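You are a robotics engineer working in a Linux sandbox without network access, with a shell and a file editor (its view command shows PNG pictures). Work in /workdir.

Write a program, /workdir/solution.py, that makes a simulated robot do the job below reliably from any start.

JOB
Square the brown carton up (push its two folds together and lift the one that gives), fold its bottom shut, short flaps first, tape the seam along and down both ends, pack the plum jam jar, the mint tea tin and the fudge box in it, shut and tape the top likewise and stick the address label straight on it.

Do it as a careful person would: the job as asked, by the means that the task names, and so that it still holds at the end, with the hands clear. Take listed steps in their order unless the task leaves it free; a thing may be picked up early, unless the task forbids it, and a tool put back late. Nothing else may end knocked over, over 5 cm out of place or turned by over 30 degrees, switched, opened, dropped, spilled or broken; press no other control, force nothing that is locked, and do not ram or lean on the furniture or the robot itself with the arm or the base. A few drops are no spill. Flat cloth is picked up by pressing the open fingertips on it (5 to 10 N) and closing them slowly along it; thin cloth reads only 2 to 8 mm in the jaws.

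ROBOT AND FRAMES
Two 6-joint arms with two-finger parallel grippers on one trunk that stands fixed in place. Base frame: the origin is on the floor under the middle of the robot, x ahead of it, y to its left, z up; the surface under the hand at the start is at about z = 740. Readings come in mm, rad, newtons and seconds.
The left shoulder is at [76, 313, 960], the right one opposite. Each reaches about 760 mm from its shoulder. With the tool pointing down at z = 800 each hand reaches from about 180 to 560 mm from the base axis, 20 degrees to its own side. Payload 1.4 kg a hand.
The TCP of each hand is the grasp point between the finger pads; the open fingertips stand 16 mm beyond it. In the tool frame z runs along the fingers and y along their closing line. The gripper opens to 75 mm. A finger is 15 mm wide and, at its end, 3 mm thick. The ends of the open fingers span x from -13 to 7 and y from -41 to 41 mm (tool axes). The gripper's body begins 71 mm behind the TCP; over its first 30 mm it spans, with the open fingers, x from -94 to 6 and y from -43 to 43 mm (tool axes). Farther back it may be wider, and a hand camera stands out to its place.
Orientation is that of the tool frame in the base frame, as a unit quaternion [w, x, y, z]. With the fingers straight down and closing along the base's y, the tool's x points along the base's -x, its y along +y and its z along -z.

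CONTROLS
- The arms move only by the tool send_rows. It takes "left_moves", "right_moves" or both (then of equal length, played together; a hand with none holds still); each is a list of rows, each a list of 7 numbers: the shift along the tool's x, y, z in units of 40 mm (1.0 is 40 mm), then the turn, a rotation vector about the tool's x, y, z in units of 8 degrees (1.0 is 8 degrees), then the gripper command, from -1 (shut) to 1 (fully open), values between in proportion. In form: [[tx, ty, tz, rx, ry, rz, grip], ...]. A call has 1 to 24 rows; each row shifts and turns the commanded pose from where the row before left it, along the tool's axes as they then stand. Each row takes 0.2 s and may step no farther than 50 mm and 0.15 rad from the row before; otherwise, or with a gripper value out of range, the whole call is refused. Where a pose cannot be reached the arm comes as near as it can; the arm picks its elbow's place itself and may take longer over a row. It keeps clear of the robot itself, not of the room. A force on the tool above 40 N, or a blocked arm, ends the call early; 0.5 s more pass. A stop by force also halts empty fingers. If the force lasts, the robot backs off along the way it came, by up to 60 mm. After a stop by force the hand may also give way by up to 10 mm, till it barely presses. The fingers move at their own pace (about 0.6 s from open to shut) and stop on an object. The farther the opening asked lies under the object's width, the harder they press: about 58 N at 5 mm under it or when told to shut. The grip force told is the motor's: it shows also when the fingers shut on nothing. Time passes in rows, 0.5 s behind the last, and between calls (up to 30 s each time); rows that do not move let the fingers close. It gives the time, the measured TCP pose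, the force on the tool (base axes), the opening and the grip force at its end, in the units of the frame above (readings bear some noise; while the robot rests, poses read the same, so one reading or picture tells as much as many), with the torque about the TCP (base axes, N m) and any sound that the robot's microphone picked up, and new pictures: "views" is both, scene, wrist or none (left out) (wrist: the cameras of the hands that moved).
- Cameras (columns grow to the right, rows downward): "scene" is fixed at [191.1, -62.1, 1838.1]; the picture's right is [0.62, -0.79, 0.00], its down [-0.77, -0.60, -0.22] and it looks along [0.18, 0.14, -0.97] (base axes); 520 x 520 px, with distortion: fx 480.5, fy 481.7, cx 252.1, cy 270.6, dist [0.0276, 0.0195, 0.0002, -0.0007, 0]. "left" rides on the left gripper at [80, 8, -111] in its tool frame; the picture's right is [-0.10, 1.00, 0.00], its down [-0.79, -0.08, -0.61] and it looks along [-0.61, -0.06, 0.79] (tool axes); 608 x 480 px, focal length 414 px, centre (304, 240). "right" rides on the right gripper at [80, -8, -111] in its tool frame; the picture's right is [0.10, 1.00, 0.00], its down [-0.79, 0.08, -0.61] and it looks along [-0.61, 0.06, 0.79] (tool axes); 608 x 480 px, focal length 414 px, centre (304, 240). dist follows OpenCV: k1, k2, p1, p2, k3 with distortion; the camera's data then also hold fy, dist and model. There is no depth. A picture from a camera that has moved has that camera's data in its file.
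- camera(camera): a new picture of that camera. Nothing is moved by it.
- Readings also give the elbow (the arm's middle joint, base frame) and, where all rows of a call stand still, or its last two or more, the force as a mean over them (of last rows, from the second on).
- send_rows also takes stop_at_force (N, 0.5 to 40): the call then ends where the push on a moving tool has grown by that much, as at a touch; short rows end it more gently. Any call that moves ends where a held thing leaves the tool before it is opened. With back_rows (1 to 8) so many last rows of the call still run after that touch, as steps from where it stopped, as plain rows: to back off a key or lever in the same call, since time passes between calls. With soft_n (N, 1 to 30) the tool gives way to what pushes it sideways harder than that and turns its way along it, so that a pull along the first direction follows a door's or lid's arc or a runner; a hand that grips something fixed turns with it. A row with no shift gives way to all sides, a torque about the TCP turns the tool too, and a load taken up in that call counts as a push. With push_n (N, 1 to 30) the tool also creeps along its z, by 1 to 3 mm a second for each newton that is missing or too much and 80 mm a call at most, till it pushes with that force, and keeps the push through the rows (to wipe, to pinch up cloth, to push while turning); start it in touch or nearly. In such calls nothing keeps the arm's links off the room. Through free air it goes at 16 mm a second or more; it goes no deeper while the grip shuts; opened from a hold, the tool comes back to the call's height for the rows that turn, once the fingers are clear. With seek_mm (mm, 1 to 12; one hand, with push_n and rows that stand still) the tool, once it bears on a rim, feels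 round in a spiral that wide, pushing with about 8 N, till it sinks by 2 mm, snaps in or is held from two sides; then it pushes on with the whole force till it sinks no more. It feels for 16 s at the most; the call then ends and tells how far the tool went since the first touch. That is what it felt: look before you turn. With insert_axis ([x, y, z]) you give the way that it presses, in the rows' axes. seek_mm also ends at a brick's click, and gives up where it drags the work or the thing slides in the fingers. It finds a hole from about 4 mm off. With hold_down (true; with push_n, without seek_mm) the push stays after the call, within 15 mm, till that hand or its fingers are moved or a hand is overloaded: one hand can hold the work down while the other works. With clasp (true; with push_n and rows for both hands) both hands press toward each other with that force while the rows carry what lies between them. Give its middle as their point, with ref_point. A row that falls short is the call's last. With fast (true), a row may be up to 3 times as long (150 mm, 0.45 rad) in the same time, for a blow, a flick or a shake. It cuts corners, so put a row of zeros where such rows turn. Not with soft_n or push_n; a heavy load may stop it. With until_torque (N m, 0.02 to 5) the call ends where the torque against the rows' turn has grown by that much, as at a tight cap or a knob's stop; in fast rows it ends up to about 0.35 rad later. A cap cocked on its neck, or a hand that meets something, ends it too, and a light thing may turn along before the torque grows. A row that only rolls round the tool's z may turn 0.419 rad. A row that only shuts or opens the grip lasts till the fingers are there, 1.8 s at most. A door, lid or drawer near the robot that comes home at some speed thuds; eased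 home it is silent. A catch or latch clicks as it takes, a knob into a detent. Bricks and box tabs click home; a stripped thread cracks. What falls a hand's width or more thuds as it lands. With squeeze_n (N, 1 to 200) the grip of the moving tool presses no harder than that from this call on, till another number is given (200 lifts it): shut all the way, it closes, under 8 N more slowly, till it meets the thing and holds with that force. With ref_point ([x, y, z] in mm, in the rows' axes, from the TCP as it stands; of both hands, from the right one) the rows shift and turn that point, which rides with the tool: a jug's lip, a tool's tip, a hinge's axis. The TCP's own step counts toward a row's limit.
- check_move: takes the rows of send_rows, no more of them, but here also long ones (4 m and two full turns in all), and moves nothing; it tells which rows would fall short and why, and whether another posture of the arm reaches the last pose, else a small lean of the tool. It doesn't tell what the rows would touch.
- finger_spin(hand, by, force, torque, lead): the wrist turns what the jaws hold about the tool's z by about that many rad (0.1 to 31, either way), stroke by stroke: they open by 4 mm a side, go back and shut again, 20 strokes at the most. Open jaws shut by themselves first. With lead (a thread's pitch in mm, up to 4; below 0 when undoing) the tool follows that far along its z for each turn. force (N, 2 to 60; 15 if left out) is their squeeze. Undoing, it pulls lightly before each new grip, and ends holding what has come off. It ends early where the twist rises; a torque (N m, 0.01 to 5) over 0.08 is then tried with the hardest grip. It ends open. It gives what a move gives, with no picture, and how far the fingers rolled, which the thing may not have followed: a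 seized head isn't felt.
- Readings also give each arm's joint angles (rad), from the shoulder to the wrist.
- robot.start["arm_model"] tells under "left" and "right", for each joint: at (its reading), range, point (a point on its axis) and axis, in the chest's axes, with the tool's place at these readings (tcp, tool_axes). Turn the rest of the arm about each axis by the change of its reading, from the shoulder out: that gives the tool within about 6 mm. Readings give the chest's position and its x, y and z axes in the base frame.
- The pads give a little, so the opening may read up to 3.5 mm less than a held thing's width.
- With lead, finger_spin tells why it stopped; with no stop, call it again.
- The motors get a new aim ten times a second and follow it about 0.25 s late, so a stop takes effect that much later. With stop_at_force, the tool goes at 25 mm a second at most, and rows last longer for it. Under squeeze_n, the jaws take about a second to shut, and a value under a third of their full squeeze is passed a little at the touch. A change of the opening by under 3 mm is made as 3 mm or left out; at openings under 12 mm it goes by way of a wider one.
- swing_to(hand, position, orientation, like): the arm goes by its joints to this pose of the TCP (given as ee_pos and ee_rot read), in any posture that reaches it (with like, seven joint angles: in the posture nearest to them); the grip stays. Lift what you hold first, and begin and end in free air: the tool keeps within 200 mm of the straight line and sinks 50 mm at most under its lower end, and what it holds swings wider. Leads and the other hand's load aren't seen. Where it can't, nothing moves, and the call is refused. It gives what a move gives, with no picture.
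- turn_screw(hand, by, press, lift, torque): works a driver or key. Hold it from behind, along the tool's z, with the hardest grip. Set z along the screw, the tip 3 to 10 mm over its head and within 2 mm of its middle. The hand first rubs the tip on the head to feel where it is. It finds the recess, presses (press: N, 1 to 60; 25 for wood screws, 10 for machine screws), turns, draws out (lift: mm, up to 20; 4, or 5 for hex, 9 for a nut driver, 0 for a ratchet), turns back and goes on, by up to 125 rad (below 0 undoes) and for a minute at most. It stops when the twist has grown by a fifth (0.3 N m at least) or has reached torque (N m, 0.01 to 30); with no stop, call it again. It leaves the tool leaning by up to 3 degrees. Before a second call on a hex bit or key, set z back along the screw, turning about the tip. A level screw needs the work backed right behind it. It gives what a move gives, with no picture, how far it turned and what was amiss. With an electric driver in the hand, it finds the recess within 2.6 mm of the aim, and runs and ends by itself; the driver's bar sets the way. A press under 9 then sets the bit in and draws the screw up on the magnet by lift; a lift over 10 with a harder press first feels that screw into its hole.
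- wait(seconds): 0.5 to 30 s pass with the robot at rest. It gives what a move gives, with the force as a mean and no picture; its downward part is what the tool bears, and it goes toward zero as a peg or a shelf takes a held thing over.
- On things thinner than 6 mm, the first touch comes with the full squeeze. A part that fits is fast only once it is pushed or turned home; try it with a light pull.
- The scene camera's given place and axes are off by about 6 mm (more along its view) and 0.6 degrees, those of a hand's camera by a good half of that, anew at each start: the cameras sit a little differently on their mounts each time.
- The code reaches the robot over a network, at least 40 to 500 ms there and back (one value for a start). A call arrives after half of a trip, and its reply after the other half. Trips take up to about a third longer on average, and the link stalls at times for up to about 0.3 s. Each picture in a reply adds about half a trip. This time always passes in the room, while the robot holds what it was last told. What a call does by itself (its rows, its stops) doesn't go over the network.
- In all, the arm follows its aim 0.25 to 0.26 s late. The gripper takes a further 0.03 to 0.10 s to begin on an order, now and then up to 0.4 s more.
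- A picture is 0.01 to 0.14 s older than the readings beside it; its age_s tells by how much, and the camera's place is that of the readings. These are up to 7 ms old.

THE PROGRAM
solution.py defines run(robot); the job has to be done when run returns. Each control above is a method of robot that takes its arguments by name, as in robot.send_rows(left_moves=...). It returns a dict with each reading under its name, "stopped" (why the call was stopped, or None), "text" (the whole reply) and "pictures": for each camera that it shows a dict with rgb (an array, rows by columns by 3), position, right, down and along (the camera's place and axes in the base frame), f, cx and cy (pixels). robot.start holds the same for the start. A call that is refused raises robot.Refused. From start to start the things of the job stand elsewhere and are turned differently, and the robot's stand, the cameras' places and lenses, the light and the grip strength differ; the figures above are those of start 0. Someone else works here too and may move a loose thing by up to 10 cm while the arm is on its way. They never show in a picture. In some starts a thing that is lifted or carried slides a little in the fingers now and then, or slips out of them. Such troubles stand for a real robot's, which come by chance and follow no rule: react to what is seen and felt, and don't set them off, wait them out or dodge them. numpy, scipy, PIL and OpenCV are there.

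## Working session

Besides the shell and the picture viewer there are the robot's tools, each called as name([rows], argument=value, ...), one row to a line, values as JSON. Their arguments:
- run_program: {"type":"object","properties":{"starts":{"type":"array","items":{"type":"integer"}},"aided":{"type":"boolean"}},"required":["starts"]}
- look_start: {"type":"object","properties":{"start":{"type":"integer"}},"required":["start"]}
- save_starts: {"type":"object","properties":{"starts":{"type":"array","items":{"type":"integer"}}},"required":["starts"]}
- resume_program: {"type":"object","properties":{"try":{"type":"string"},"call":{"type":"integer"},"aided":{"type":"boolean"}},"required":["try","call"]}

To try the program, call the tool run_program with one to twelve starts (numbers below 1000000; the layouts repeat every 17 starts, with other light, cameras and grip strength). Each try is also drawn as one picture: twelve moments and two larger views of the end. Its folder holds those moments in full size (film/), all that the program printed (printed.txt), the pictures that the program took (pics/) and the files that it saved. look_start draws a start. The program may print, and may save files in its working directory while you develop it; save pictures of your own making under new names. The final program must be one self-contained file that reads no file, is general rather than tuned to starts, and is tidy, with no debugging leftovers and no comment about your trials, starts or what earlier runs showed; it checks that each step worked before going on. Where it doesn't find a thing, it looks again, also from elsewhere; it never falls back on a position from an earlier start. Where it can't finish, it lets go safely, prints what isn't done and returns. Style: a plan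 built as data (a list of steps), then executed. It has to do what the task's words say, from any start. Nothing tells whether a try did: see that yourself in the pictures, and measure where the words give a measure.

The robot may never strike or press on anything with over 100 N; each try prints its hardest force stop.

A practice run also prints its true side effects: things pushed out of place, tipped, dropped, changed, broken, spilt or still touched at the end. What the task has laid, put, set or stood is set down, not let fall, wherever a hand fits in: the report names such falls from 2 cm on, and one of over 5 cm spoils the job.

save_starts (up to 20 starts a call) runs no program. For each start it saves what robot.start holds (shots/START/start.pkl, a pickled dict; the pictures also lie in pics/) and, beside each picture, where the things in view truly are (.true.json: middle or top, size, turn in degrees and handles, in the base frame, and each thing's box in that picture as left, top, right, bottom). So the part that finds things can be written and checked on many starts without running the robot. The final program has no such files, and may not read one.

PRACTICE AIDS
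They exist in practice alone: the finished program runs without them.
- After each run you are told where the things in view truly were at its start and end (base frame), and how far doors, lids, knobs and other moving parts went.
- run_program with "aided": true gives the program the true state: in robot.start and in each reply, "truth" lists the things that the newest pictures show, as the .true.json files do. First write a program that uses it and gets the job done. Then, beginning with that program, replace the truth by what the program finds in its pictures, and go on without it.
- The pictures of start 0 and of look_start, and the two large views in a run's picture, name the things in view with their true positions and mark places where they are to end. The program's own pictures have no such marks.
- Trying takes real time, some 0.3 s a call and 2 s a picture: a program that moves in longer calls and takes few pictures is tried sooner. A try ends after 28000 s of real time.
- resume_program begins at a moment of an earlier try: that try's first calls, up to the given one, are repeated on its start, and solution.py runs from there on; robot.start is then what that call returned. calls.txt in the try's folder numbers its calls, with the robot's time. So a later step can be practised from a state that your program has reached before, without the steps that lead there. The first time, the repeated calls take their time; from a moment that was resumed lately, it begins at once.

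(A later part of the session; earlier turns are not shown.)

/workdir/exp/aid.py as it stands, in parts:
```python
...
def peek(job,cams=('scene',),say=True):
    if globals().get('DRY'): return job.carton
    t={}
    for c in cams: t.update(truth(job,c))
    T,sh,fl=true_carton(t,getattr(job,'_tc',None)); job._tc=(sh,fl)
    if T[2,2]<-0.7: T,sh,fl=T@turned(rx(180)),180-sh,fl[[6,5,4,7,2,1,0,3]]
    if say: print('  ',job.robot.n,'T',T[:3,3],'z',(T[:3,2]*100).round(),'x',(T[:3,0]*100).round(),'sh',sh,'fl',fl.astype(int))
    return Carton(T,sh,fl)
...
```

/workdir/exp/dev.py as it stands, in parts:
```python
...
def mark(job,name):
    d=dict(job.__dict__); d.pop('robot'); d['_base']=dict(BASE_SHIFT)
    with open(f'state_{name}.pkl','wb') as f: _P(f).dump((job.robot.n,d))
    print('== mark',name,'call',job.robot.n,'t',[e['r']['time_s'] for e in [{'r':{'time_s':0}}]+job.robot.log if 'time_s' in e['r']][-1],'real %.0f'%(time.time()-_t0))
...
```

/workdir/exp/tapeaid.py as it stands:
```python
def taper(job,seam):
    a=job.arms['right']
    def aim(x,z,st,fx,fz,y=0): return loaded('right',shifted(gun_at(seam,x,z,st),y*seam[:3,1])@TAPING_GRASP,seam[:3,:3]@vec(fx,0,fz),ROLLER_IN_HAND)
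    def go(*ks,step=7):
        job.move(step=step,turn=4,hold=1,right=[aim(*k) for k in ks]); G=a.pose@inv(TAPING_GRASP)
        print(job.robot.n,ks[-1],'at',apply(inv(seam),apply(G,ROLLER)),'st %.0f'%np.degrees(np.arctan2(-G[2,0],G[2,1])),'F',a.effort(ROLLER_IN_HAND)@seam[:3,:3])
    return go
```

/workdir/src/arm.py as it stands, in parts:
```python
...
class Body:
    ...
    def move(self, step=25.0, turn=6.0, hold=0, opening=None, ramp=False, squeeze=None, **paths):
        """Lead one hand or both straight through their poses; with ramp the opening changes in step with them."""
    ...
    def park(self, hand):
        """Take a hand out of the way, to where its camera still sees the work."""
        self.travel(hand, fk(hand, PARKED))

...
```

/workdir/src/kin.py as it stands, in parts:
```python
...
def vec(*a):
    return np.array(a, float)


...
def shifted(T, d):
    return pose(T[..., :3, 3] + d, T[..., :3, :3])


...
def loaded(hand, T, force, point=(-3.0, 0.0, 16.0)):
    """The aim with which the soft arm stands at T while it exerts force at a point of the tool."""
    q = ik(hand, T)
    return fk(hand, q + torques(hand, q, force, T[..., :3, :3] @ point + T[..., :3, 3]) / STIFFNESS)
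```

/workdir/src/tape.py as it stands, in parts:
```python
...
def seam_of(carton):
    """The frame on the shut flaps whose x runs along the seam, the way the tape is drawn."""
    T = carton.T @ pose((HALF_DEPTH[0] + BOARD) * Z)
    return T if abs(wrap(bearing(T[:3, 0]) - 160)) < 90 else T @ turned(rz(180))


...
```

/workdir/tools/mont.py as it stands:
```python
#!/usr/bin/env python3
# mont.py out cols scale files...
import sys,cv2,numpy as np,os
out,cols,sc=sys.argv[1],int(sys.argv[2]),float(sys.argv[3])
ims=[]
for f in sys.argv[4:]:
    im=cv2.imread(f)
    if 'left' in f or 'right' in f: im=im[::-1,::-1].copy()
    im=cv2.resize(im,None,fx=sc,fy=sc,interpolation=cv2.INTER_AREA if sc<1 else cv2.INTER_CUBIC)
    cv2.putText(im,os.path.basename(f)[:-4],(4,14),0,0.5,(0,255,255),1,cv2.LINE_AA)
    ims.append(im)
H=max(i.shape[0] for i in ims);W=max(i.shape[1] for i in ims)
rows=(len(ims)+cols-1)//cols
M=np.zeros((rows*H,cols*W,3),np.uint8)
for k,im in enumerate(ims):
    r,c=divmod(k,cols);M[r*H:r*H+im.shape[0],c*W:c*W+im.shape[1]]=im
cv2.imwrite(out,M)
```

```bash
cd /workdir && cat src/flaps.py src/square.py
```

```text
# ---------------------------------------------------------------- folding the flaps

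FOLD_FORCE = np.array([(12.5, 9, 10.5), (8.5, 5.5, 3.8)] * 2)  # at 28, 55 and 85 degrees
FOLD_TO = vec(90, 104, 90, 104)
PUSH_RADIUS = vec(60, 56, 60, 56)
SPRING_BACK, SHUT = vec(14, 28, 42, 58), -5
STRADDLE, CREASE_DEPTH, CREASE_TO = 64.0, 34.0, 168.0
CATCH_ANGLE = 41.0  # from here on a long flap keeps the short ones down


def folded(carton, angles):
    """The carton with flaps at these angles; a short flap wedges it square as it goes in."""
    flaps = carton.flaps.copy()
    flaps[list(angles)] = list(angles.values())
    slack = np.clip((80 - flaps[[1, 3]].max()) / max(80 - carton.flaps[[1, 3]].max(), 1), 0.3, 1)
    return Carton(carton.T, 90 + (carton.shear - 90) * slack, flaps)


def pinches(along, slant, side, depth=22):
    """Grasps of a flap, in its frame."""
    return pose(np.c_[along, 0 * along - BOARD / 2, 0 * along + FLAP - depth], ry(slant) @ rz(side) @ FINGERS_DOWN)


def finger_edges(opening):
    """Both ends of each edge of the fingers' front parts, one finger after the other."""
    end = np.array([(6.5, 0, 15.5), (6.5, 3, 15.5), (-5.5, 3, 15.5), (-5.5, 0, 15.5)]) + opening / 2 * Y
    root = np.array([(6.5, 0, -40), (6.5, 20, -40), (-57, 20, -40), (-57, 0, -40)]) + opening / 2 * Y
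    edges = np.array([np.vstack([end, end]), np.vstack([np.roll(end, 1, 0), root])])
    return np.hstack([edges, edges * vec(1, -1, 1)])


def underside(R, opening, inward):
    """The fingers' lowest corner, and the height of their underside over it at every 2 mm inward from there."""
    edges = finger_edges(opening)
    toe = edges[0, (edges[0] @ R[:, 2, :, None])[..., 0].argmin(1)]
    a, b = (edges[:, None] - toe[:, None]) @ np.swapaxes(R, 1, 2)
    share = (np.arange(0, 25, 2)[:, None, None] - a @ inward) / ((b - a) @ inward + 1e-9)
    return toe, np.where(abs(share - 0.5) <= 0.501, a[..., 2] + share * (b - a)[..., 2], 99).min(-1).T


def plan_fold(job, hand, opening, carton, k, places=(-30, 0, 30)):
    """A hand's way with a flap: it bears down on the flap's edge, so that the table holds the carton, then on its face."""
    start = carton.flaps[k]
    angles = np.r_[start, start, start + (FOLD_TO[k] - start) * np.linspace(0, 1, 10) ** 1.2, FOLD_TO[k] - SPRING_BACK]
    stages = [folded(carton, {k: a}) for a in angles]
    faces = np.array([c.frames()[4 + k] for c in stages])
    poses = tip_at(apply(faces[0], FLAP * Z), ATTITUDES)
    sink = give(hand, poses, Z) * FOLD_FORCE[k, 0]
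    usable = (margin(ik(hand, poses)) > 0) & (sink < 90)
    attitudes = ATTITUDES[usable]
    toe, heights = underside(attitudes, opening, carton.frames()[k, :3, 1])
    slopes = np.minimum(np.degrees(np.arctan(np.diff(heights) / 2)), 90 - start)
    ledge = np.cumprod(slopes <= 40, 1)
    half = ledge.sum(1) // 2 * 2
    rating = (12 - half) / 6 + np.maximum((slopes * ledge).max(1) - 20, 0) / 20 + sink[usable] / 120
    tilt, along, n = grid((-20, 0, 20), places, np.flatnonzero((half >= 6) & (heights.min(1) > -0.1)))
    n = n.astype(int)
    R = np.stack([from_rotvec(np.outer(tilt * np.clip(a / 90, 0, 1), faces[0, :3, 0])) @ attitudes[n] for a in angles], 1)
    over, under = half[n, None], heights[n, half[n] // 2, None]
    on_face = np.clip((np.maximum.accumulate(angles) - 74) / (FOLD_TO[k] - 78), 0, 1) if start < 66 else np.ones(len(angles))
    radius = (FLAP - over * sin(angles) - under * cos(angles)) * (1 - on_face) + PUSH_RADIUS[k] * on_face
    radius -= (np.maximum.accumulate(angles) - angles) / 8
    edges = np.linspace(*finger_edges(opening), 9).reshape(-1, 3)
    edges = (edges - toe[n, None])[:, None] @ (np.swapaxes(R, -1, -2) @ faces[:, :3, :3])
    stand_off = np.maximum(np.where(edges[..., 2] < FLAP - radius[..., None], edges[..., 1], 0).max(-1),
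                           (over * cos(angles) - under * sin(angles)) * (1 - on_face))
    spots = np.stack(np.broadcast_arrays(along[:, None], -BOARD - stand_off, radius), -1)
    paths = faces @ pose(spots) @ turned(np.swapaxes(faces[:, :3, :3], 1, 2) @ R) @ pose(-toe[n, None])
    paths[:, :2] = shifted(paths[:, :2], np.outer((40, 8), Z))
    cost = rating[n] + abs(tilt) / 100 + abs(along) / 150 + stand_off[:, SHUT] / 12
    cost += np.sum(((stand_off < 0.5) & (angles < 68))[:, :SHUT], 1) / 2
    avoid = [c.shapes(but=(4 + k,) if k % 2 else (4, 5, 6, 7) if a > 60 else (4 + k, 5, 7)) for c, a in zip(stages, angles)]
    return hand, opening, job.best(hand, paths, opening, cost, want=10, avoid=avoid, but=("arm", "carton")), angles


def plan_crease(job, hand, carton, k):
    """The jaws go down astride a short wall, the inner finger taking the flap along, and pinch the fold."""
    def plan(tilt):
        along, slant, side = grid(range(-48, 49, 8), range(-50, 51, 5), (0, 180))
        R = rx(-tilt) @ ry(slant) @ rz(side) @ FINGERS_DOWN
        across = rx(-tilt) @ Y
        inner = np.array([(0, 44, 85), (0, 44, 42), (0, 36, -26), CREASE_DEPTH * vec(0, sin(CREASE_TO), cos(CREASE_TO))])
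        narrow = max(inner[-1] @ across, 6) + 2 * BOARD
        way = inner - np.outer((STRADDLE, STRADDLE, STRADDLE, narrow - 2 * BOARD), across) / 2
        paths = carton.frames()[k] @ tip_at(way + HALF_DEPTH[k] * Z + along[:, None, None] * X, R[:, None])
        cost = abs(along) / 150 + abs(slant) / 100 + abs(tilt) / 40
        avoid = [carton.shapes(but=(k, 4 + k))] * 4
        return hand, narrow, job.best(hand, paths, STRADDLE - 10, cost, want=18, avoid=avoid, but=("arm", "carton"))

    return job.best_of(plan, zip(range(-8, 33, 8)))


def plan_hold_down(job, hand, carton, short, k, others):
    """A fingertip's way to press a half open short flap down and to leave it under long flap k."""
    angles = np.linspace(carton.flaps[short], 94, 4)[[0, 0, 0, 1, 2, 3, 3, 3]]
    faces = np.array([folded(carton, {short: a}).frames()[4 + short] for a in angles])
    along, n = grid((-36, -24, -12, 0, 12, 24, 36), np.flatnonzero(LEAN <= 60))
    R = ATTITUDES[n.astype(int), None]
    spots = carried(faces, np.c_[along, 0 * along - BOARD, 0 * along + 52]).swapaxes(0, 1)
    paths = touch_at(spots + np.outer((50, 8, 0, 0, 0, 0, 20, 35), Z), -faces[:, :3, 1], R)
    paths = paths @ pose(np.outer((25, 0, 0, 0, 0, 0, 10, 50), -Z))
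    standing_by = carton.shapes(but=(4 + short,))
    coming = [folded(carton, {k: a}).shapes()[4 + k] for a in (30, 48, 65)] + [Balls(others)]
    return job.best(hand, paths, 0, abs(along) / 200, want=20, avoid=[standing_by] * 5 + [standing_by + coming] * 3,
                    also=[[folded(carton, {short: a}).shapes()[4 + short]] for a in angles], but=("arm", "carton"))


def plan_first_long_flap(job, carton, short):
    def plan(hand, opening, k):
        away = np.sign(carton.frames()[k, :3, 0] @ carton.frames()[short, :3, 1])
        fold = plan_fold(job, hand, opening, folded(carton, {short: 90}), k, away * vec(30, 55, 75))
        others = body(hand, ik(hand, fold[2][:SHUT][fold[3][:SHUT] < CATCH_ANGLE + 20][::2]), opening).reshape(-1, 4)
        return k, plan_hold_down(job, OTHER[hand], carton, short, k, others), fold

    return job.best_of(plan, itertools.product(HANDS, (0, 30), (0, 2)))


def press_flap(job, k, hand, opening, path, angles, pause=None):
    """Press a flap shut, harder where it resists; pause is called when it has come to CATCH_ANGLE."""
    job.travel(hand, path[0], opening)
    job.ease(**{hand: path[1]})
    forces = np.interp(angles, (28, 55, 85), FOLD_FORCE[k]) * np.clip((angles - angles[0] + 8) / (angles[0] + 8), 0, 1)
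    forces[SHUT + 1:] = forces[SHUT] * vec(0.5, 0.25, 0, 0)
    toe = finger_edges(opening)[0]
    toe = toe[apply(path[2], toe)[:, 2].argmin()]
    heights = carried(path[2:SHUT + 1], toe)[:, 2]
    first, middle = 2, max(np.abs(angles[:SHUT] - CATCH_ANGLE).argmin(), 2)
    for scale in (1, 1.2, 1.4):
        pressing = np.array([loaded(hand, T, -scale * force * Z) for T, force in zip(path, forces)])
        job.move(step=7, hold=1, **{hand: pressing[first:middle + 1]})
        first, reached = middle, np.interp(-apply(job.arms[hand].pose, toe)[2], -heights, angles[2:SHUT + 1])
        print('   reached %.0f'%reached); relshow(job,hand,k,opening)
        if reached > CATCH_ANGLE - 10:
            break
    if pause:
        pause()
    job.move(step=6, hold=1, **{hand: pressing[middle + 1:SHUT + 1]})
    relshow(job,hand,k,opening)
    return [*pressing[SHUT + 1:], shifted(path[-1], 60 * Z)]


def fold_flap(job, k):
    fold = job.best_of(lambda *how: plan_fold(job, *how, job.carton, k), itertools.product(HANDS, (0, 30)))
    job.park(OTHER[fold[0]])
    job.move(step=12, **{fold[0]: press_flap(job, k, *fold)})


def fold_first_long_flap(job, short):
    """A short flap springs half open, so one hand holds it down until a long one has come over it."""
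    k, hold, fold = plan_first_long_flap(job, job.carton, short)
    holder = OTHER[fold[0]]

    def let_go():
        job.move(step=14, **{holder: hold[-2:]})
        job.things["carton"] += folded(job.carton, {k: CATCH_ANGLE + 10}).shapes()[4 + k:5 + k]
        job.park(holder)

    job.park(fold[0])
    job.travel(holder, hold[0], 0)
    job.ease(**{holder: hold[1]})
    job.move(step=7, hold=1, **{holder: [loaded(holder, T, -force * Z) for T, force in zip(hold[2:], (0, 1.3, 2.6, 4))]})
    relshow(job,holder,short,0)
    job.move(step=12, **{fold[0]: press_flap(job, k, *fold, let_go)})
    return k


def crease_flap(job, k):
    """A flap springs back by nearly half, so one that is pinched flat against its wall stays shut."""
    hand, narrow, path = job.best_of(lambda hand: plan_crease(job, hand, job.carton, k), zip(HANDS))
    job.park(OTHER[hand])
    job.travel(hand, path[0], STRADDLE)
    job.ease(**{hand: path[1]})
    job.move(step=8, hold=1, **{hand: loaded(hand, path[2], -2 * Z)})
    relshow(job,hand,k,STRADDLE)
    job.move(step=2, hold=1, opening=narrow, ramp=True, squeeze=200, **{hand: path[3]})
    relshow(job,hand,k,narrow)
    job.move(step=2.5, hold=1, opening=STRADDLE, ramp=True, **{hand: path[2]})
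    relshow(job,hand,k,STRADDLE)
    job.move(step=14, **{hand: path[0]})

# ---------------------------------------------------------------- squaring the carton

TABLE_FRICTION = 0.55
FLAP_END = HALF_DEPTH[0] + FLAP
LOOSENED, PAST_SQUARE, FULLY_BENT = 44.0, 104.0, 135.0
BUT_CARTON = dict(but=("arm", "carton"), touching=("table",))


def lying(place, shear):
    return Carton(lying_pose(place, shear), shear)


def along_short_wall(shear, radius=SHORT, out=BOARD):
    """A point on the short wall that rises, in the frame of the wall that lies on the table."""
    return vec(0, -LONG / 2 - radius * cos(shear) - out * sin(shear), TABLE + BOARD + radius * sin(shear) - out * cos(shear))


def to_far_fold(shear):
    return unit(vec(0, LONG + SHORT * cos(shear), -SHORT * sin(shear)))


def plan_slide(job, carton, goal):
    start, end, paths = flat(*carton.base()), flat(*goal), {}
    top = TABLE + 2 * BOARD + SHORT * sin(carton.shear) * vec(0.2, 1)
    for hand, y, z in zip(HANDS, (80, -150), top):
        spots = np.array([[apply(F, (x, y, z + up)) for F, up in ((start, 50), (start, 0), (end, 0), (end, 50))]
                          for x in (0, 45, 95)])
        options = touch_at(spots[:, None], Z, ATTITUDES[:, None]).reshape(-1, 4, 4, 4)
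        other = body("left", ik("left", paths["left"]), 0).reshape(-1, 4) if paths else None
        paths[hand] = job.best(hand, options, 0, np.add.outer((0, 0.2, 0.5), LEAN / 60).ravel(), other=other,
                               but=("carton",) if paths else ("arm", "carton"), touching=("table",))
    return paths


def slide(job, goal):
    """Press on the flat carton with both hands and draw it to the goal."""
    paths = plan_slide(job, job.carton, goal)
    job.reach({h: P[0] for h, P in paths.items()}, 0)
    drag = {h: 5 * (1.1 * TABLE_FRICTION * unit(P[2, :3, 3] - P[1, :3, 3]) - Z) for h, P in paths.items()}
    job.move(step=8, hold=1, **{h: [P[1], loaded(h, P[1], -5 * Z), loaded(h, P[1], drag[h]), loaded(h, P[2], drag[h])]
                                for h, P in paths.items()})
    job.move(step=12, **{h: [loaded(h, P[2], -3 * Z), P[2], P[3]] for h, P in paths.items()})


def plan_loosening(job, carton):
    F = flat(*carton.base())
    pin, fold = apply(F, (-FLAP_END - 9, -15, TABLE + 3)), apply(F, vec(-20, -LONG / 2 - SHORT - 10, TABLE + 3))
    job.need_table(pin, fold)
    slant, lean, side = grid((22, 27, 32), range(0, 51, 10), (1, -1))
    left, = job.best("left", toes(pin, F[:3, 0], slant, lean, side)[:, None], 0,
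                     abs(slant - 27) / 20 + abs(lean - 15) / 100, want=12, **BUT_CARTON)
    slant, lean, side = grid((28, 35, 42), range(0, 41, 10), (1, -1))
    right, = job.best("right", toes(fold, F[:3, 1], slant, lean, side)[:, None], 0,
                      abs(slant - 42) / 30 + abs(lean - 10) / 60, want=12, **BUT_CARTON)
    return dict(left=left, right=right)


def loosen(job):
    """Dead flat, the folds only lock when pushed: hold the lower flap by its bare rim and raise the free fold."""
    ahead, across = flat(*job.carton.base())[:3, :2].T
    poses = plan_loosening(job, job.carton)
    job.reach({h: shifted(T, 40 * Z) for h, T in poses.items()}, 0)
    left, right = job.feel_down(**poses).values()
    job.move(step=6, left=[shifted(left, 6 * Z), shifted(left, 6 * Z - 18 * ahead)], right=[shifted(right, 2 * Z)] * 2)
    job.ease(left=shifted(left, 6 * Z + 3 * ahead))
    job.move(step=3, hold=1, left=shifted(left, 6 * Z + 15 * ahead))
    pin = pose(job.arms["left"].pose[:3, 3] - 3 * Z, left[:3, :3])
    job.move(step=4, hold=1, left=[pin, loaded("left", pin, ahead - 11 * Z, TOE)])
    pinned = 1.3 < (apply(job.arms["left"].pose, TOE) - apply(left, TOE))[2] < 6.5
    right = shifted(right, 1.5 * Z + 9 * across)
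    turn = flat(0, 0, bearing(ahead))[:3, :3]

    def lifted(shear):
        push = min(2 + shear / 6, 6) * turn @ to_far_fold(shear)
        way = turn @ (along_short_wall(shear) - along_short_wall(2))
        return loaded("right", shifted(right, way), push + Z, TOE), loaded("left", pin, ahead - 11 * Z - push * vec(0.5, 0.5, 0), TOE)

    if pinned:
        job.move(step=3, right=right)
        arc = [lifted(s) for s in np.linspace(2, LOOSENED, 8)]
        job.move(step=6, hold=3, right=[a[0] for a in arc], left=[a[1] for a in arc])
        job.move(step=10, right=[a[0] for a in arc[:1:-1]], left=[a[1] for a in arc[:1:-1]])
    job.move(step=10, left=[pin, shifted(pin, 6 * Z - 15 * ahead), shifted(pin, 50 * Z - 25 * ahead)],
             right=[shifted(right, 20 * Z - 5 * across), shifted(right, 25 * Z - 10 * across), shifted(right, 60 * Z - 10 * across)])
    if not pinned:
        raise Failed("the fingertip missed the lower flap's rim")


def plan_bending(job, carton, shear):
    """The right hand's way with the free fold as the carton is bent to that shear, and the shears on it."""
    F = flat(*carton.base())
    shears = np.linspace(carton.shear, shear, int(shear - carton.shear) // 7 + 2)
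    for s in shears[::-5]:
        job.need_room(lying(carton.base(), s).shapes(), 8)
    spots = [along_short_wall(s) + vec(-15, -3, -12) if s < 90 else along_short_wall(s, SHORT - 12, BOARD + 3) - 15 * X
             for s in shears]
    spots = apply(F, [spots[0] - 10 * Y] + spots)
    spots[:, 2] = np.maximum(spots[:, 2], TABLE + 6)
    slant, lean, side = grid((8, 14, 20), range(0, 51, 10), (1, -1))
    options = np.stack([toes(p, F[:3, 1], slant, lean, side) for p in spots], 1)
    return job.best("right", options, 0, abs(slant - 14) / 20 + abs(lean - 10) / 100, want=12, **BUT_CARTON), shears


def bend(job, left, press, right, shears, seconds):
    """While the left hand holds, the right one pushes the free fold along its arc, and lets it back."""
    turn = rz(job.carton.base()[2])
    job.reach(dict(right=shifted(right[0], 45 * Z)), 0)
    job.ease(right=right[0])
    dips = np.interp(shears, (0, 90, FULLY_BENT), (-4, 27, 65))
    sizes = np.interp(shears, (shears[0], shears[0] + 25, 100, 125, FULLY_BENT), (2, 6.5, 5.5, 6, 10))
    pushes = [size * turn @ vec(0, cos(dip), -sin(dip)) for size, dip in zip(sizes, dips)]
    job.move(step=7, hold=1, right=[loaded("right", shifted(T, 4 * turn @ Y), f, TOE) for T, f in zip(right[1:], pushes)],
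             left=[loaded("left", left, -press * Z - f * vec(0.6, 0.6, 0), TOE) for f in pushes])
    job.watch()
    job.call("wait", seconds=seconds)
    back = right[1:][shears > shears[-1] - 62][::-1]
    job.move(step=8, right=[*back, shifted(back[-1], 45 * Z - 15 * turn @ Y)])
    job.move(step=10, left=[left, shifted(left, -15 * left[:3, 2] + 5 * Z), shifted(left, -70 * left[:3, 2])])


def plan_pushing(job, carton):
    F = flat(*carton.base())
    stop = apply(F, (-15, LONG / 2 + 8, TABLE + 3))
    job.need_table(stop)
    slant, lean, side = grid((30, 38, 46), range(0, 41, 10), (1, -1))
    left, = job.best("left", toes(stop, -F[:3, 1], slant, lean, side)[:, None], 0, abs(slant - 42) / 25 + lean / 100,
                     want=12, **BUT_CARTON)
    return left, *plan_bending(job, carton, PAST_SQUARE)


def push_folds(job):
    """One hand stops a fold; the other pushes the opposite fold towards it and lifts it till the carton is square."""
    left, *way = plan_pushing(job, job.carton)
    job.reach(dict(left=shifted(left, 40 * Z)), 0)
    left = job.feel_down(left=left)["left"]
    job.move(step=8, left=loaded("left", left, -9 * Z, TOE))
    bend(job, left, 9, *way, 3)


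def plan_setting(job, carton):
    place = carton.base()
    depth, k = grid((15, 28, 40), range(len(ATTITUDES)))
    R = ATTITUDES[k.astype(int)]
    spots = apply(flat(*place), np.c_[depth - FLAP_END, 0 * k + 15, 0 * k + TABLE + BOARD])
    touch = touch_at(spots, Z, R)
    options = np.stack([shifted(touch, 25 * Z - 60 * R[:, :, 2]), shifted(touch, 20 * Z), touch], 1)
    walls = [lying(place, s).shapes(but=(0, 4)) for s in (carton.shear, carton.shear, FULLY_BENT)]
    walls[2] += walls[0]
    left = job.best("left", options, 0, (40 - depth) / 40 + LEAN[k.astype(int)] / 80, want=12, also=walls, **BUT_CARTON)
    return left, *plan_bending(job, carton, FULLY_BENT)


def set_square(job):
    """The creases spring back, so hold the carton down from inside and bend it well past square."""
    left, *way = plan_setting(job, job.carton)
    job.reach(dict(left=left[0]), 0)
    job.move(step=10, left=[left[1], left[2], loaded("left", left[2], -13 * Z)])
    bend(job, left[2], 13, *way, 15)
```

```bash
cd /workdir && cat src/calib.py src/fit.py src/survey.py; cat runs/052*/out.txt
```

```text
# ---------------------------------------------------------------- self-calibration

SEEN_TIPS = np.array([[6.0, -39.4, 16.0], [6.0, 39.6, 16.0]])
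DOUBT = [0.6, 0.5, 0.5, 3, 3, 3, 3, 3, 4, 0.3, 0.3, 0.3, 3, 3, 4]  # joints, camera place and turn, arm's place
PLAY = 0.13


def feature_tracks(views):
    """Rows of (point, view, column, row) for spots that show in several pictures."""
    sift, found = cv2.SIFT_create(1800, contrastThreshold=0.015), []
    for view in views:
        keys, d = sift.detectAndCompute(cv2.cvtColor(view.rgb, cv2.COLOR_RGB2GRAY), view.free_mask())
        d = np.zeros((0, 128), np.float32) if d is None else d
        found.append((np.reshape([k.pt for k in keys], (-1, 2)) - 0.25, np.sqrt(d / d.sum(1, keepdims=True))))
    parent = {}

    def root(a):
        while parent.setdefault(a, a) != a:
            a = parent[a]
        return a

    for i, j in itertools.combinations(range(len(views)), 2):
        if min(len(found[i][0]), len(found[j][0])) < 12:
            continue
        ra, rb = unit(views[i].rays(found[i][0])), unit(views[j].rays(found[j][0]))
        planes = unit(np.cross(ra, views[j].T[:3, 3] - views[i].T[:3, 3]))
        d = np.where(np.abs(planes @ rb.T) < 0.14, 1 - found[i][1] @ found[j][1].T, 1.0)
        best, two = d.argmin(1), np.partition(d, 1, axis=1)
        a = np.nonzero((two[:, 0] < 0.62 * two[:, 1]) & (d.argmin(0)[best] == np.arange(len(d))))[0]
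        if len(a) < 12:
            continue
        _, fits = cv2.findEssentialMat(found[i][0][a], found[j][0][best[a]], views[i].K, cv2.RANSAC, 0.999, 0.8)
        if fits is not None and fits.sum() >= max(12, 0.3 * len(a)):
            for k in a[fits.ravel() > 0]:
                parent[root((i, k))] = root((j, best[k]))
    groups = {}
    for a in list(parent):
        groups.setdefault(root(a), []).append(a)
    used, rows = np.zeros(len(views)), []
    for n, group in enumerate(sorted(groups.values(), key=len, reverse=True)):
        among = [i for i, _ in group]
        if len(set(among)) == len(among) and used[among].min() < 120:
            used[among] += 1
            rows += [(n, i, *found[i][0][k]) for i, k in group]
    return np.reshape(rows, (-1, 4))


def triangulate(cameras, point, view, rays):
    """The points, and by how much (rad) each ray misses its point."""
    R, origin = cameras[view, :3, :3], cameras[view, :3, 3]
    d = unit(np.einsum("nij,nj->ni", R, rays))
    across = np.eye(3) - d[:, :, None] * d[:, None, :]
    A, b = np.zeros((point.max() + 1, 3, 3)), np.zeros((point.max() + 1, 3))
    np.add.at(A, point, across)
    np.add.at(b, point, np.einsum("nij,nj->ni", across, origin))
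    P = np.linalg.solve(A + 1e-9 * np.eye(3), b[..., None])[..., 0]
    c = np.einsum("nji,nj->ni", R, P[point] - origin)
    return P, c[:, :2] / np.maximum(c[:, 2:], 50) - rays[:, :2]


def fingertip_pixels(views):
    """Where the open fingers end: they are dark in every picture, the background is not."""
    bright = np.sort([v.rgb.max(2) for v in views], 0)[-2].astype(np.float32)
    bright, tips = cv2.GaussianBlur(bright, (0, 0), 0.7), []
    for u, v in views[0].project(apply(views[0].T @ inv(views[0].held), SEEN_TIPS)).astype(int):
        patch = cv2.resize(bright[v - 40:v + 45, u - 45:u + 45], None, fx=4, fy=4)
        dark = patch < (np.percentile(patch, 3) + np.median(patch[:120])) / 2 + 5
        _, labels = cv2.connectedComponents(dark.astype(np.uint8))
        rows, cols = np.nonzero(labels == np.bincount(labels[-1][dark[-1]], minlength=1).argmax())
        end = rows < rows.min() + 8
        tips.append((u - 45 + (cols[end].mean() - 1.5) / 4, v - 40 + (rows.min() - 1.5) / 4))
    return np.array(tips)


def calibrate(views, arms):
    """Fit each arm's offsets so that all pictures agree; gives the points that they share."""
    tracks = feature_tracks(views)
    if len(tracks) < 300:
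        raise Failed("the pictures share too little to calibrate the arms")
    side = np.array([HANDS.index(v.hand) for v in views])
    readings, held, K = np.array([v.reading for v in views]), np.array([v.held for v in views]), views[0].K
    point, view = np.unique(tracks[:, 0], return_inverse=True)[1], tracks[:, 1].astype(int)
    rays = np.c_[(tracks[:, 2:] + 0.5 - K[:2, 2]) / K[0, 0], np.ones(len(tracks))]
    tips = [(fingertip_pixels([v for v in views if v.hand == h]) + 0.5 - K[:2, 2]) / K[0, 0] for h in HANDS]
    rest = [ik(h, pose(arm_base(h) + vec(300, 0, -50), FINGERS_DOWN)) for h in HANDS]
    spread = np.r_[DOUBT, DOUBT, np.full(6 * len(views), PLAY)]

    def unpack(x):
        own, play = (x * spread)[:30].reshape(2, 15), (x * spread)[30:].reshape(-1, 6)
        offsets, mounts = np.radians(own[:, :6]), pose(own[:, 6:9], from_rotvec(own[:, 9:12]))
        shifts = own[:, 12:] + [(fk(h, q) - fk(h, q + o))[:3, 3] + 3 * Z for h, q, o in zip(HANDS, rest, offsets)]
        q = readings + offsets[side] + np.radians(play)
        tools = [shifted(fk(h, q), shift - BASE_SHIFT[h]) for h, shift in zip(HANDS, shifts)]
        return offsets, mounts, shifts, np.where(side[:, None, None], tools[1], tools[0]) @ held @ mounts[side]

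    def misses(x):
        _, mounts, _, cameras = unpack(x)
        P, miss = triangulate(cameras, point, view, rays)
        seen = [apply(inv(held[side == k][0] @ mounts[k]), SEEN_TIPS) for k in (0, 1)]
        fingers = np.vstack([c[:, :2] / c[:, 2:] - t for c, t in zip(seen, tips)])
        return np.r_[miss.ravel() / 0.0012, fingers.ravel() / 0.003], P, miss

    x = np.zeros(len(spread))
    for n, scale in enumerate((20, 10, 6, 4, 3, 2, 2, 2)):
        free = np.eye(len(x))[:30 if n < 4 else None]
        e = misses(x)[0]
        w = 1 / np.sqrt(1 + (e / scale) ** 2)
        J = np.array([(misses(x + 1e-3 * d)[0] - e) * w for d in free]) / 1e-3
        x = x - np.linalg.solve(J @ J.T + np.eye(len(free)), J @ (e * w) + free @ x) @ free
    _, P, miss = misses(x)
    if np.median(norm(miss)) > 0.002:
        raise Failed("the arms' pictures do not agree")
    offsets, mounts, shifts, cameras = unpack(x)
    for k, h in enumerate(HANDS):
        arms[h].recalibrate(offsets[k], mounts[k], shifts[k])
    for v, T in zip(views, cameras):
        v.T = T
    return P[np.bincount(point, norm(miss)) / np.bincount(point) < 0.002]

# ---------------------------------------------------------------- fitting outlines to pictures

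def edge_map(view):
    """For each pixel, the strength and (doubled) direction of the edge there."""
    lab = cv2.cvtColor(view.rgb.astype(np.float32) / 255, cv2.COLOR_RGB2LAB)
    lab = cv2.GaussianBlur(lab, (0, 0), 0.9)
    gx, gy = (cv2.Sobel(lab, -1, *d) / 8 for d in ((1, 0), (0, 1)))
    power = np.sum(gx * gx + gy * gy, -1)
    floor = (0.4 + 2 * np.median(np.sqrt(power))) ** 2
    turn = np.dstack([np.sum(gx * gx - gy * gy, -1), 2 * np.sum(gx * gy, -1)])
    edges = turn / (power + floor + 0.45 * np.sqrt(power * floor) + 1e-6)[..., None]
    ridge = np.sqrt(power / cv2.dilate(power + 1e-6, np.ones((5, 5))))
    return edges * (ridge * (view.free_mask() > 0))[..., None]


def loop(points):
    """The segments of a closed line."""
    points = np.asarray(points, float)
    return np.stack([points, np.roll(points, -1, -2)], -2)


def rectangle(a, b, z=0.0):
    return np.array([(-a / 2, -b / 2, z), (a / 2, -b / 2, z), (a / 2, b / 2, z), (-a / 2, b / 2, z)])


def circle(radius, z=0.0, n=20):
    a = np.arange(n) * 360 / n
    return np.c_[radius * cos(a), radius * sin(a), np.full(n, z)]


def carried(T, points):
    """Points of a frame, for one pose or many."""
    points = np.asarray(points, float)
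    moved = points.reshape(-1, 3) @ np.swapaxes(T[..., :3, :3], -1, -2) + T[..., None, :3, 3]
    return moved.reshape(T.shape[:-2] + points.shape)


def in_sight(view, points, covers):
    px = view.project(points).round().astype(int)
    h, w = view.rgb.shape[:2]
    seen = (apply(inv(view.T), points)[:, 2] > 40) & (px.min(1) > 2) & (px[:, 0] < w - 3) & (px[:, 1] < h - 3)
    seen[seen] = view.free_mask()[px[seen, 1], px[seen, 0]] > 0
    for shape in list(covers) + view.covers:
        seen &= ~shape.hides(points, view.T[:3, 3])
    return seen


def fit_outline(views, outline, guess, spread, covers=lambda x: (), rounds=14, tries=250):
    """The parameters for which outline's segments lie best on the pictures' edges, and how well (0 to 1)."""
    rng, mean, cov = np.random.default_rng(1), np.array(guess, float), np.diag(np.square(spread))
    first = outline(mean[None])[0]
    count = (norm(first[:, 1] - first[:, 0]) / 7).astype(int) + 1
    which = np.repeat(np.arange(len(count)), count)
    along = np.concatenate([(np.arange(n) + 0.5) / n for n in count])[:, None]
    maps = [edge_map(v) for v in views]
    for n in range(rounds + 1):
        x = rng.multivariate_normal(mean, cov, tries * (4 if n == 0 else 1)) if n < rounds else mean[None]
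        x[0] = mean
        ends = outline(x)[:, which]
        points = ends[..., 0, :] * (1 - along) + ends[..., 1, :] * along
        tangents = unit(ends[0, :, 1] - ends[0, :, 0])
        score, total, hiding = np.zeros(len(x)), 0, covers(mean)
        for view, edges in zip(views, maps):
            seen = in_sight(view, points[0], hiding)
            if seen.sum() < 3:
                continue
            px = view.project(points[:, seen]).astype(np.float32)
            d = view.project(points[0, seen] + tangents[seen]) - px[0]
            blur = np.clip(0.3 * np.median(px.std(0)), 0.6, 6.0)
            found = cv2.remap(cv2.GaussianBlur(edges, (0, 0), blur), px[..., 0], px[..., 1], cv2.INTER_LINEAR)
            normal = np.c_[d[:, 1] ** 2 - d[:, 0] ** 2, -2 * d[:, 0] * d[:, 1]] / (np.sum(d * d, 1)[:, None] + 1e-9)
            score += np.sum(found * normal, (1, 2))
            total += seen.sum()
        if total < 10:
            return mean, 0.0
        score = score / total - 0.002 * np.sum(((x - guess) / spread) ** 2, 1) * (n < rounds)
        if n < rounds:
            best = x[np.argsort(-score)[:tries // 10]]
            cov = 0.75 * (best - best.mean(0)).T @ (best - best.mean(0)) / len(best) + 0.25 * cov
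            mean = best.mean(0)
    return mean, score[0]

# ---------------------------------------------------------------- first look round

UNEXPLORED = [standing(flat(500, 0), (2000, 2000, 85)), standing(flat(800, 0), (420, 900, 275)),
              standing(flat(420, -630, -45), (230, 520, 275))]
SURVEY = [  # hand, target, distance, yaw, dip, roll
    ("left", (510, 370, 770), 380, 10, 55, 0),
    ("left", (520, 330, 770), 380, 40, 50, -60),
    ("left", (690, 100, 820), 430, -15, 25, 45),
    ("left", (700, 0, 850), 400, -45, 25, -50),
    ("left", (700, 0, 830), 480, -10, 40, 0),
    ("left", (430, 50, 745), 430, -40, 55, 0),
    ("left", (450, 50, 745), 400, -80, 50, 30),
    ("left", (520, -150, 780), 450, -35, 35, -60),
    ("left", (700, -50, 850), 480, -30, 10, 70),
    ("left", (540, 330, 770), 360, -20, 50, 50),
    ("right", (420, -480, 760), 400, -25, 55, 0),
    ("right", (480, -330, 780), 370, -30, 50, 50),
    ("right", (500, -290, 790), 350, 20, 55, -50),
    ("right", (690, -100, 820), 430, 15, 25, -45),
    ("right", (700, 0, 850), 400, 45, 25, 50),
    ("right", (700, 0, 830), 480, 10, 40, 0),
    ("right", (430, 0, 745), 430, 40, 55, 0),
    ("right", (450, 0, 745), 400, 80, 50, -30),
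    ("right", (700, 50, 850), 480, 30, 10, -70),
    ("right", (470, -400, 770), 380, 0, 45, 0),
]


def survey(job):
    job.things["unexplored"] = UNEXPLORED
    for hand in HANDS:
        job.swing(hand, job.arms[hand].q)
    job.views = [job.look_at(hand, vec(*target), *how) for hand, target, *how in SURVEY]
    job.points = calibrate(job.views, job.arms)
255 (-118, -50, 78, 7, 0) at [-107.2    2.2  -52.9] st 80 F [ 6.4 -0.2 -0. ]
   256 T [451.4  18.8 865.8] z [  0.  -0. 100.] x [ 94. -33.  -0.] sh 89.9 fl [90 90 90 90  1  0  1  1]
  NOTE 257 heard: rip
257 (-118, -12, 78, 7, 0.7) at [-102.6    5.9  -20.4] st 81 F [ 6.4 -0.3  1.3]
258 (-122, -6, 78, 0.3, 0.5) at [-122.4    2.1    0.1] st 78 F [ 0.2 -1.  -0.6]
260 (-105, 18, 78, 0.5, 0.3) at [-99.4   0.8  19.5] st 78 F [ 0.3 -0.1  0.7]
  NOTE 261 heard: rip
261 (-103, 12.5, 78, 0.3, -6) at [-112.2   12.9   -3.6] st 77 F [ 2.1  0.2 -2.6]
262 (-50, 12.5, 78, 0.8, -6) at [-94.   22.7 -11.2] st 74 F [ 4.9 -0.5 -1.7]
   263 T [438.2  24.7 876.8] z [-10.   3.  99.] x [ 94. -33.  11.] sh 89.8 fl [90 90 90 90  1  0  2  1]
== mark top call 263 t 500.8 real 273
  NOTE 264 heard: snap
267 (95, 12.5, 42, 0.8, -6) at [ 68.4  38.4 -10. ] st 40 F [ 5.   0.4 -2.7]
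   269 T [288.6 103.5 867. ] z [ -6.  -0. 100.] x [ 96. -28.   6.] sh 89.8 fl [89 89 89 89  1  0  1  1]
# steady -0.3857974635835002 [-34.7  -3.6  13. ] [-21.5  60.9 -76.4] [  8.4 -76.8 -63.5] 5.188367455256662
   273 T [288.3 103.5 867.1] z [ -6.  -0. 100.] x [ 96. -28.   6.] sh 89.8 fl [89 89 89 89  1  0  1  1]
== mark steady call 273 t 523.3 real 319
  NOTE 274 right hand out of reach, approached as far as the arm can: row 6 (row 6: the arm would meet the other arm; short by 4.0 mm and 0.017 rad)
Traceback (most recent call last):
  File "solution.py", line 1611, in run
    try: main(job)
         ~~~~^^^^^
  File "solution.py", line 1708, in main
    go((100,12.5,42,0.8,-6),(105,12.5,42,0.5,0))
    ~~^^^^^^^^^^^^^^^^^^^^^^^^^^^^^^^^^^^^^^^^^^
  File "solution.py", line 1687, in go
    job.move(step=step,turn=4,hold=1,right=[aim(*k) for k in ks]); G=a.pose@inv(TAPING_GRASP)
    ~~~~~~~~^^^^^^^^^^^^^^^^^^^^^^^^^^^^^^^^^^^^^^^^^^^^^^^^^^^^^
  File "solution.py", line 565, in move
    raise Failed(reply["stopped"] or "the arm fell short of its way")
<run_path>.Failed: the arm fell short of its way
```

View /workdir/pics/card.png

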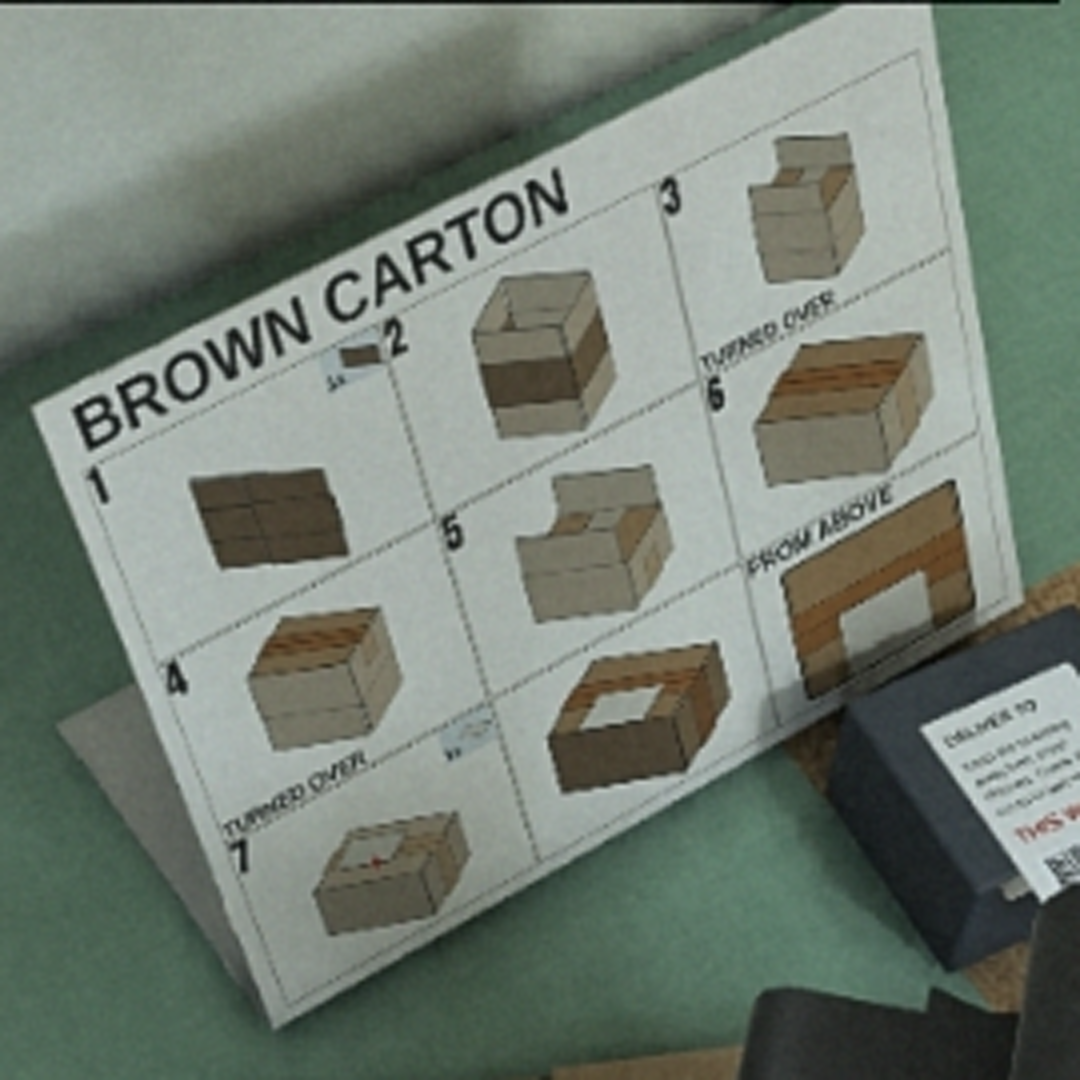

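```bash
cd /workdir && ls runs/052* runs/052*/film runs/052*/pics | head -60; cat runs/052*/printed.txt | head -20
```

```text
runs/052_start10:
calls.txt
film
film.png
log.pkl
out.txt
pics
printed.txt
solution.py
state_steady.pkl
state_top.pkl
trace.txt

runs/052_start10/film:
00_251s.png
01_267s.png
02_298s.png
03_315s.png
04_356s.png
05_377s.png
06_422s.png
07_447s.png
08_481s.png
09_512s.png
10_524s.png
11_525s.png

runs/052_start10/pics:
296_scene.json
296_scene.png
299_left.json
299_left.png
306_left.json
306_left.png
312_left.json
312_left.png
313_scene.json
313_scene.png
316_left.json
316_left.png
317_scene.json
317_scene.png
```

```bash
cd /workdir && cat > exp/p2.py <<'EOF'
RESUME=('51','ready')
def main(job):
    true=seam_of(job.carton); seam=shifted(true,vec(4.3,7.5,3.4)); go=taper(job,seam); L=job.arms['left']; ex=seam[:3,0]
    base=L.pose
    job.move(step=5,left=loaded('left',base,-13*Z-3*ex))
    go((-122,-50,78,0,0),(-118,-50,78,7,0))
    go((-118,-14,78,7,0.7))
    go((-122,-8,78,0.3,0.5))
    job.move(step=5,left=loaded('left',base,-13*Z))
    go((-124,17,78,0,0.5),(-92,17,78,0.7,0.3))
    go((-90,12.5,78,1,0),(-88,12.5,78,1.2,-6)); peek(job,('left',))
    go((-50,12.5,78,1.0,-6)); peek(job,('left',)); mark(job,'top')
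    job.move(step=10,left=shifted(base,50*Z)); job.park('left')
    go((20,12.5,60,0.8,-6),(85,12.5,42,0.8,-6)); peek(job,('left','scene')); mark(job,'along')
EOF
tools/b exp/p2.py
```

```text
resume 051_start10 call 253
```

resume_program(try="051_start10", call=253, aided=true)

```text
start 10: the program ran to its end; ended at 515 s after 16 calls; force stops 0; side effects: pk gun is still touched; picture: runs/053_start10/film.png
truly, at the start (base frame, mm): brown carton middle [449.0, 54.0, 742.0], turned -93.0 degrees; plum jam jar middle [568.0, 406.0, 778.0], turned -66.0 degrees; brown carton inside top [404.0, 57.0, 818.0], turned -93.0 degrees; mint tea tin middle [611.0, 310.0, 779.0], turned -66.0 degrees; fudge box middle [513.0, 320.0, 764.0], turned -64.0 degrees; address label middle [485.0, -311.0, 815.0], turned -96.0 degrees; brown carton back bottom flap middle [352.0, -91.0, 751.0], turned to 0.0 degrees (shut 90.0, open 0.0); brown carton back wall middle [441.0, -95.0, 751.0], turned to 178.0 degrees (shut 90.0, open 0.0); brown carton front bottom flap middle [360.0, 59.0, 742.0], turned to 0.0 degrees (shut 90.0, open 0.0); brown carton left bottom flap middle [366.0, 94.0, 748.0], turned to 0.0 degrees (shut 90.0, open 0.0); brown carton left wall middle [451.0, 89.0, 748.0], turned to 2.0 degrees (shut 90.0, open 0.0); brown carton back top flap middle [530.0, -100.0, 751.0], turned to 0.0 degrees (shut 90.0, open 0.0); brown carton front top flap middle [538.0, 50.0, 742.0], turned to 0.0 degrees (shut 90.0, open 0.0); brown carton left top flap middle [536.0, 85.0, 748.0], turned to 0.0 degrees (shut 90.0, open 0.0); label feeder middle [511.0, -314.0, 777.0], turned -96.0 degrees
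truly, at the end (base frame, mm): brown carton middle [425.0, -53.0, 866.0], turned -19.0 degrees; plum jam jar middle [568.0, 406.0, 778.0], turned -66.0 degrees; brown carton inside top [451.0, 19.0, 911.0], turned -19.0 degrees; mint tea tin middle [611.0, 310.0, 779.0], turned -66.0 degrees; fudge box middle [513.0, 320.0, 764.0], turned -64.0 degrees; address label middle [485.0, -311.0, 815.0], turned -96.0 degrees; blue tape gun middle [313.0, 63.0, 1061.0], turned -20.0 degrees; brown carton left bottom flap middle [381.0, 44.0, 913.0], turned to 90.0 degrees (shut 90.0, open 0.0); brown carton left wall middle [345.0, 57.0, 866.0], turned to 89.8 degrees (shut 90.0, open 0.0); brown carton back bottom flap middle [464.0, 56.0, 917.0], turned to 90.3 degrees (shut 90.0, open 0.0); brown carton front bottom flap middle [438.0, -17.0, 917.0], turned to 90.3 degrees (shut 90.0, open 0.0); brown carton back wall middle [476.0, 92.0, 866.0], turned to 90.2 degrees (shut 90.0, open 0.0); brown carton left top flap middle [346.0, 57.0, 782.0], turned to 1.3 degrees (shut 90.0, open 0.0); brown carton right bottom flap middle [520.0, -5.0, 913.0], turned to 90.0 degrees (shut 90.0, open 0.0); brown carton back top flap middle [476.0, 91.0, 778.0], turned to 1.8 degrees (shut 90.0, open 0.0); brown carton right wall middle [556.0, -18.0, 866.0], turned to 89.8 degrees (shut 90.0, open 0.0)
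truly, parts that move: brown carton back bottom flap turns from 90 (shut) to 0 (open) degrees: 0 at the start, 0 to 90.3 on the way, 90.3 at the end; brown carton back wall turns from 90 (shut) to 0 (open) degrees: 178 at the start, 90.1 to 178 on the way, 90.2 at the end; brown carton front bottom flap turns from 90 (shut) to 0 (open) degrees: 0 at the start, 0 to 90.3 on the way, 90.3 at the end; brown carton left bottom flap turns from 90 (shut) to 0 (open) degrees: 0 at the start, 0 to 90 on the way, 90 at the end; brown carton left wall turns from 90 (shut) to 0 (open) degrees: 2 at the start, 2 to 89.9 on the way, 89.8 at the end; brown carton back top flap turns from 90 (shut) to 0 (open) degrees: 0 at the start, 0 to 1.8 on the way, 1.8 at the end; brown carton front top flap turns from 90 (shut) to 0 (open) degrees: 0 at the start, 0 to 0 on the way, 0 at the end; brown carton left top flap turns from 90 (shut) to 0 (open) degrees: 0 at the start, 0 to 1.3 on the way, 1.3 at the end
```

```bash
cd /workdir && cat runs/053*/out.txt; ls runs/053*/pics | grep png; python3 tools/mont.py /tmp/m.png 2 0.8 $(ls runs/053*/pics/*.png | tail -4)
```

```text
255 (-118, -50, 78, 7, 0) at [-106.1    1.8  -54.6] st 80 F [ 6.3 -0.   0. ]
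  NOTE 256 heard: rip
256 (-118, -14, 78, 7, 0.7) at [-101.     5.4  -22.5] st 81 F [ 6.2 -0.2  1. ]
257 (-122, -8, 78, 0.3, 0.5) at [-121.6    2.5   -2.3] st 78 F [ 0.2 -1.  -0.7]
259 (-92, 17, 78, 0.7, 0.3) at [-81.9   0.8  15.6] st 79 F [0.2 0.1 0.6]
  NOTE 260 heard: rip
260 (-88, 12.5, 78, 1.2, -6) at [-75.2  -0.7  12. ] st 80 F [ 0.4  0.2 -6.6]
   261 T [451.3  18.8 865.8] z [  0.  -0. 100.] x [ 94. -33.  -0.] sh 89.8 fl [90 90 90 90  1  0  1  1]
  NOTE 262 heard: rip
262 (-50, 12.5, 78, 1.0, -6) at [-42.7   1.8  12.9] st 79 F [ 0.7 -0.2 -6.3]
   263 T [451.3  18.8 865.8] z [  0.  -0. 100.] x [ 94. -33.  -0.] sh 89.8 fl [90 90 90 90  1  0  1  1]
== mark top call 263 t 500.6 real 38
  NOTE 265 heard: rip
  NOTE 266 heard: rip, rip, rip
  NOTE 267 heard: rip
267 (85, 12.5, 42, 0.8, -6) at [83.4  7.8  6.8] st 42 F [ 1.3  0.  -5.3]
   269 T [450.5  19.8 865.8] z [  0.  -0. 100.] x [ 94. -33.  -0.] sh 89.8 fl [90 90 90 90  1  0  1  1]
== mark along call 269 t 514.9 real 67
297_scene.png
305_left.png
307_left.png
313_left.png
314_scene.png
```

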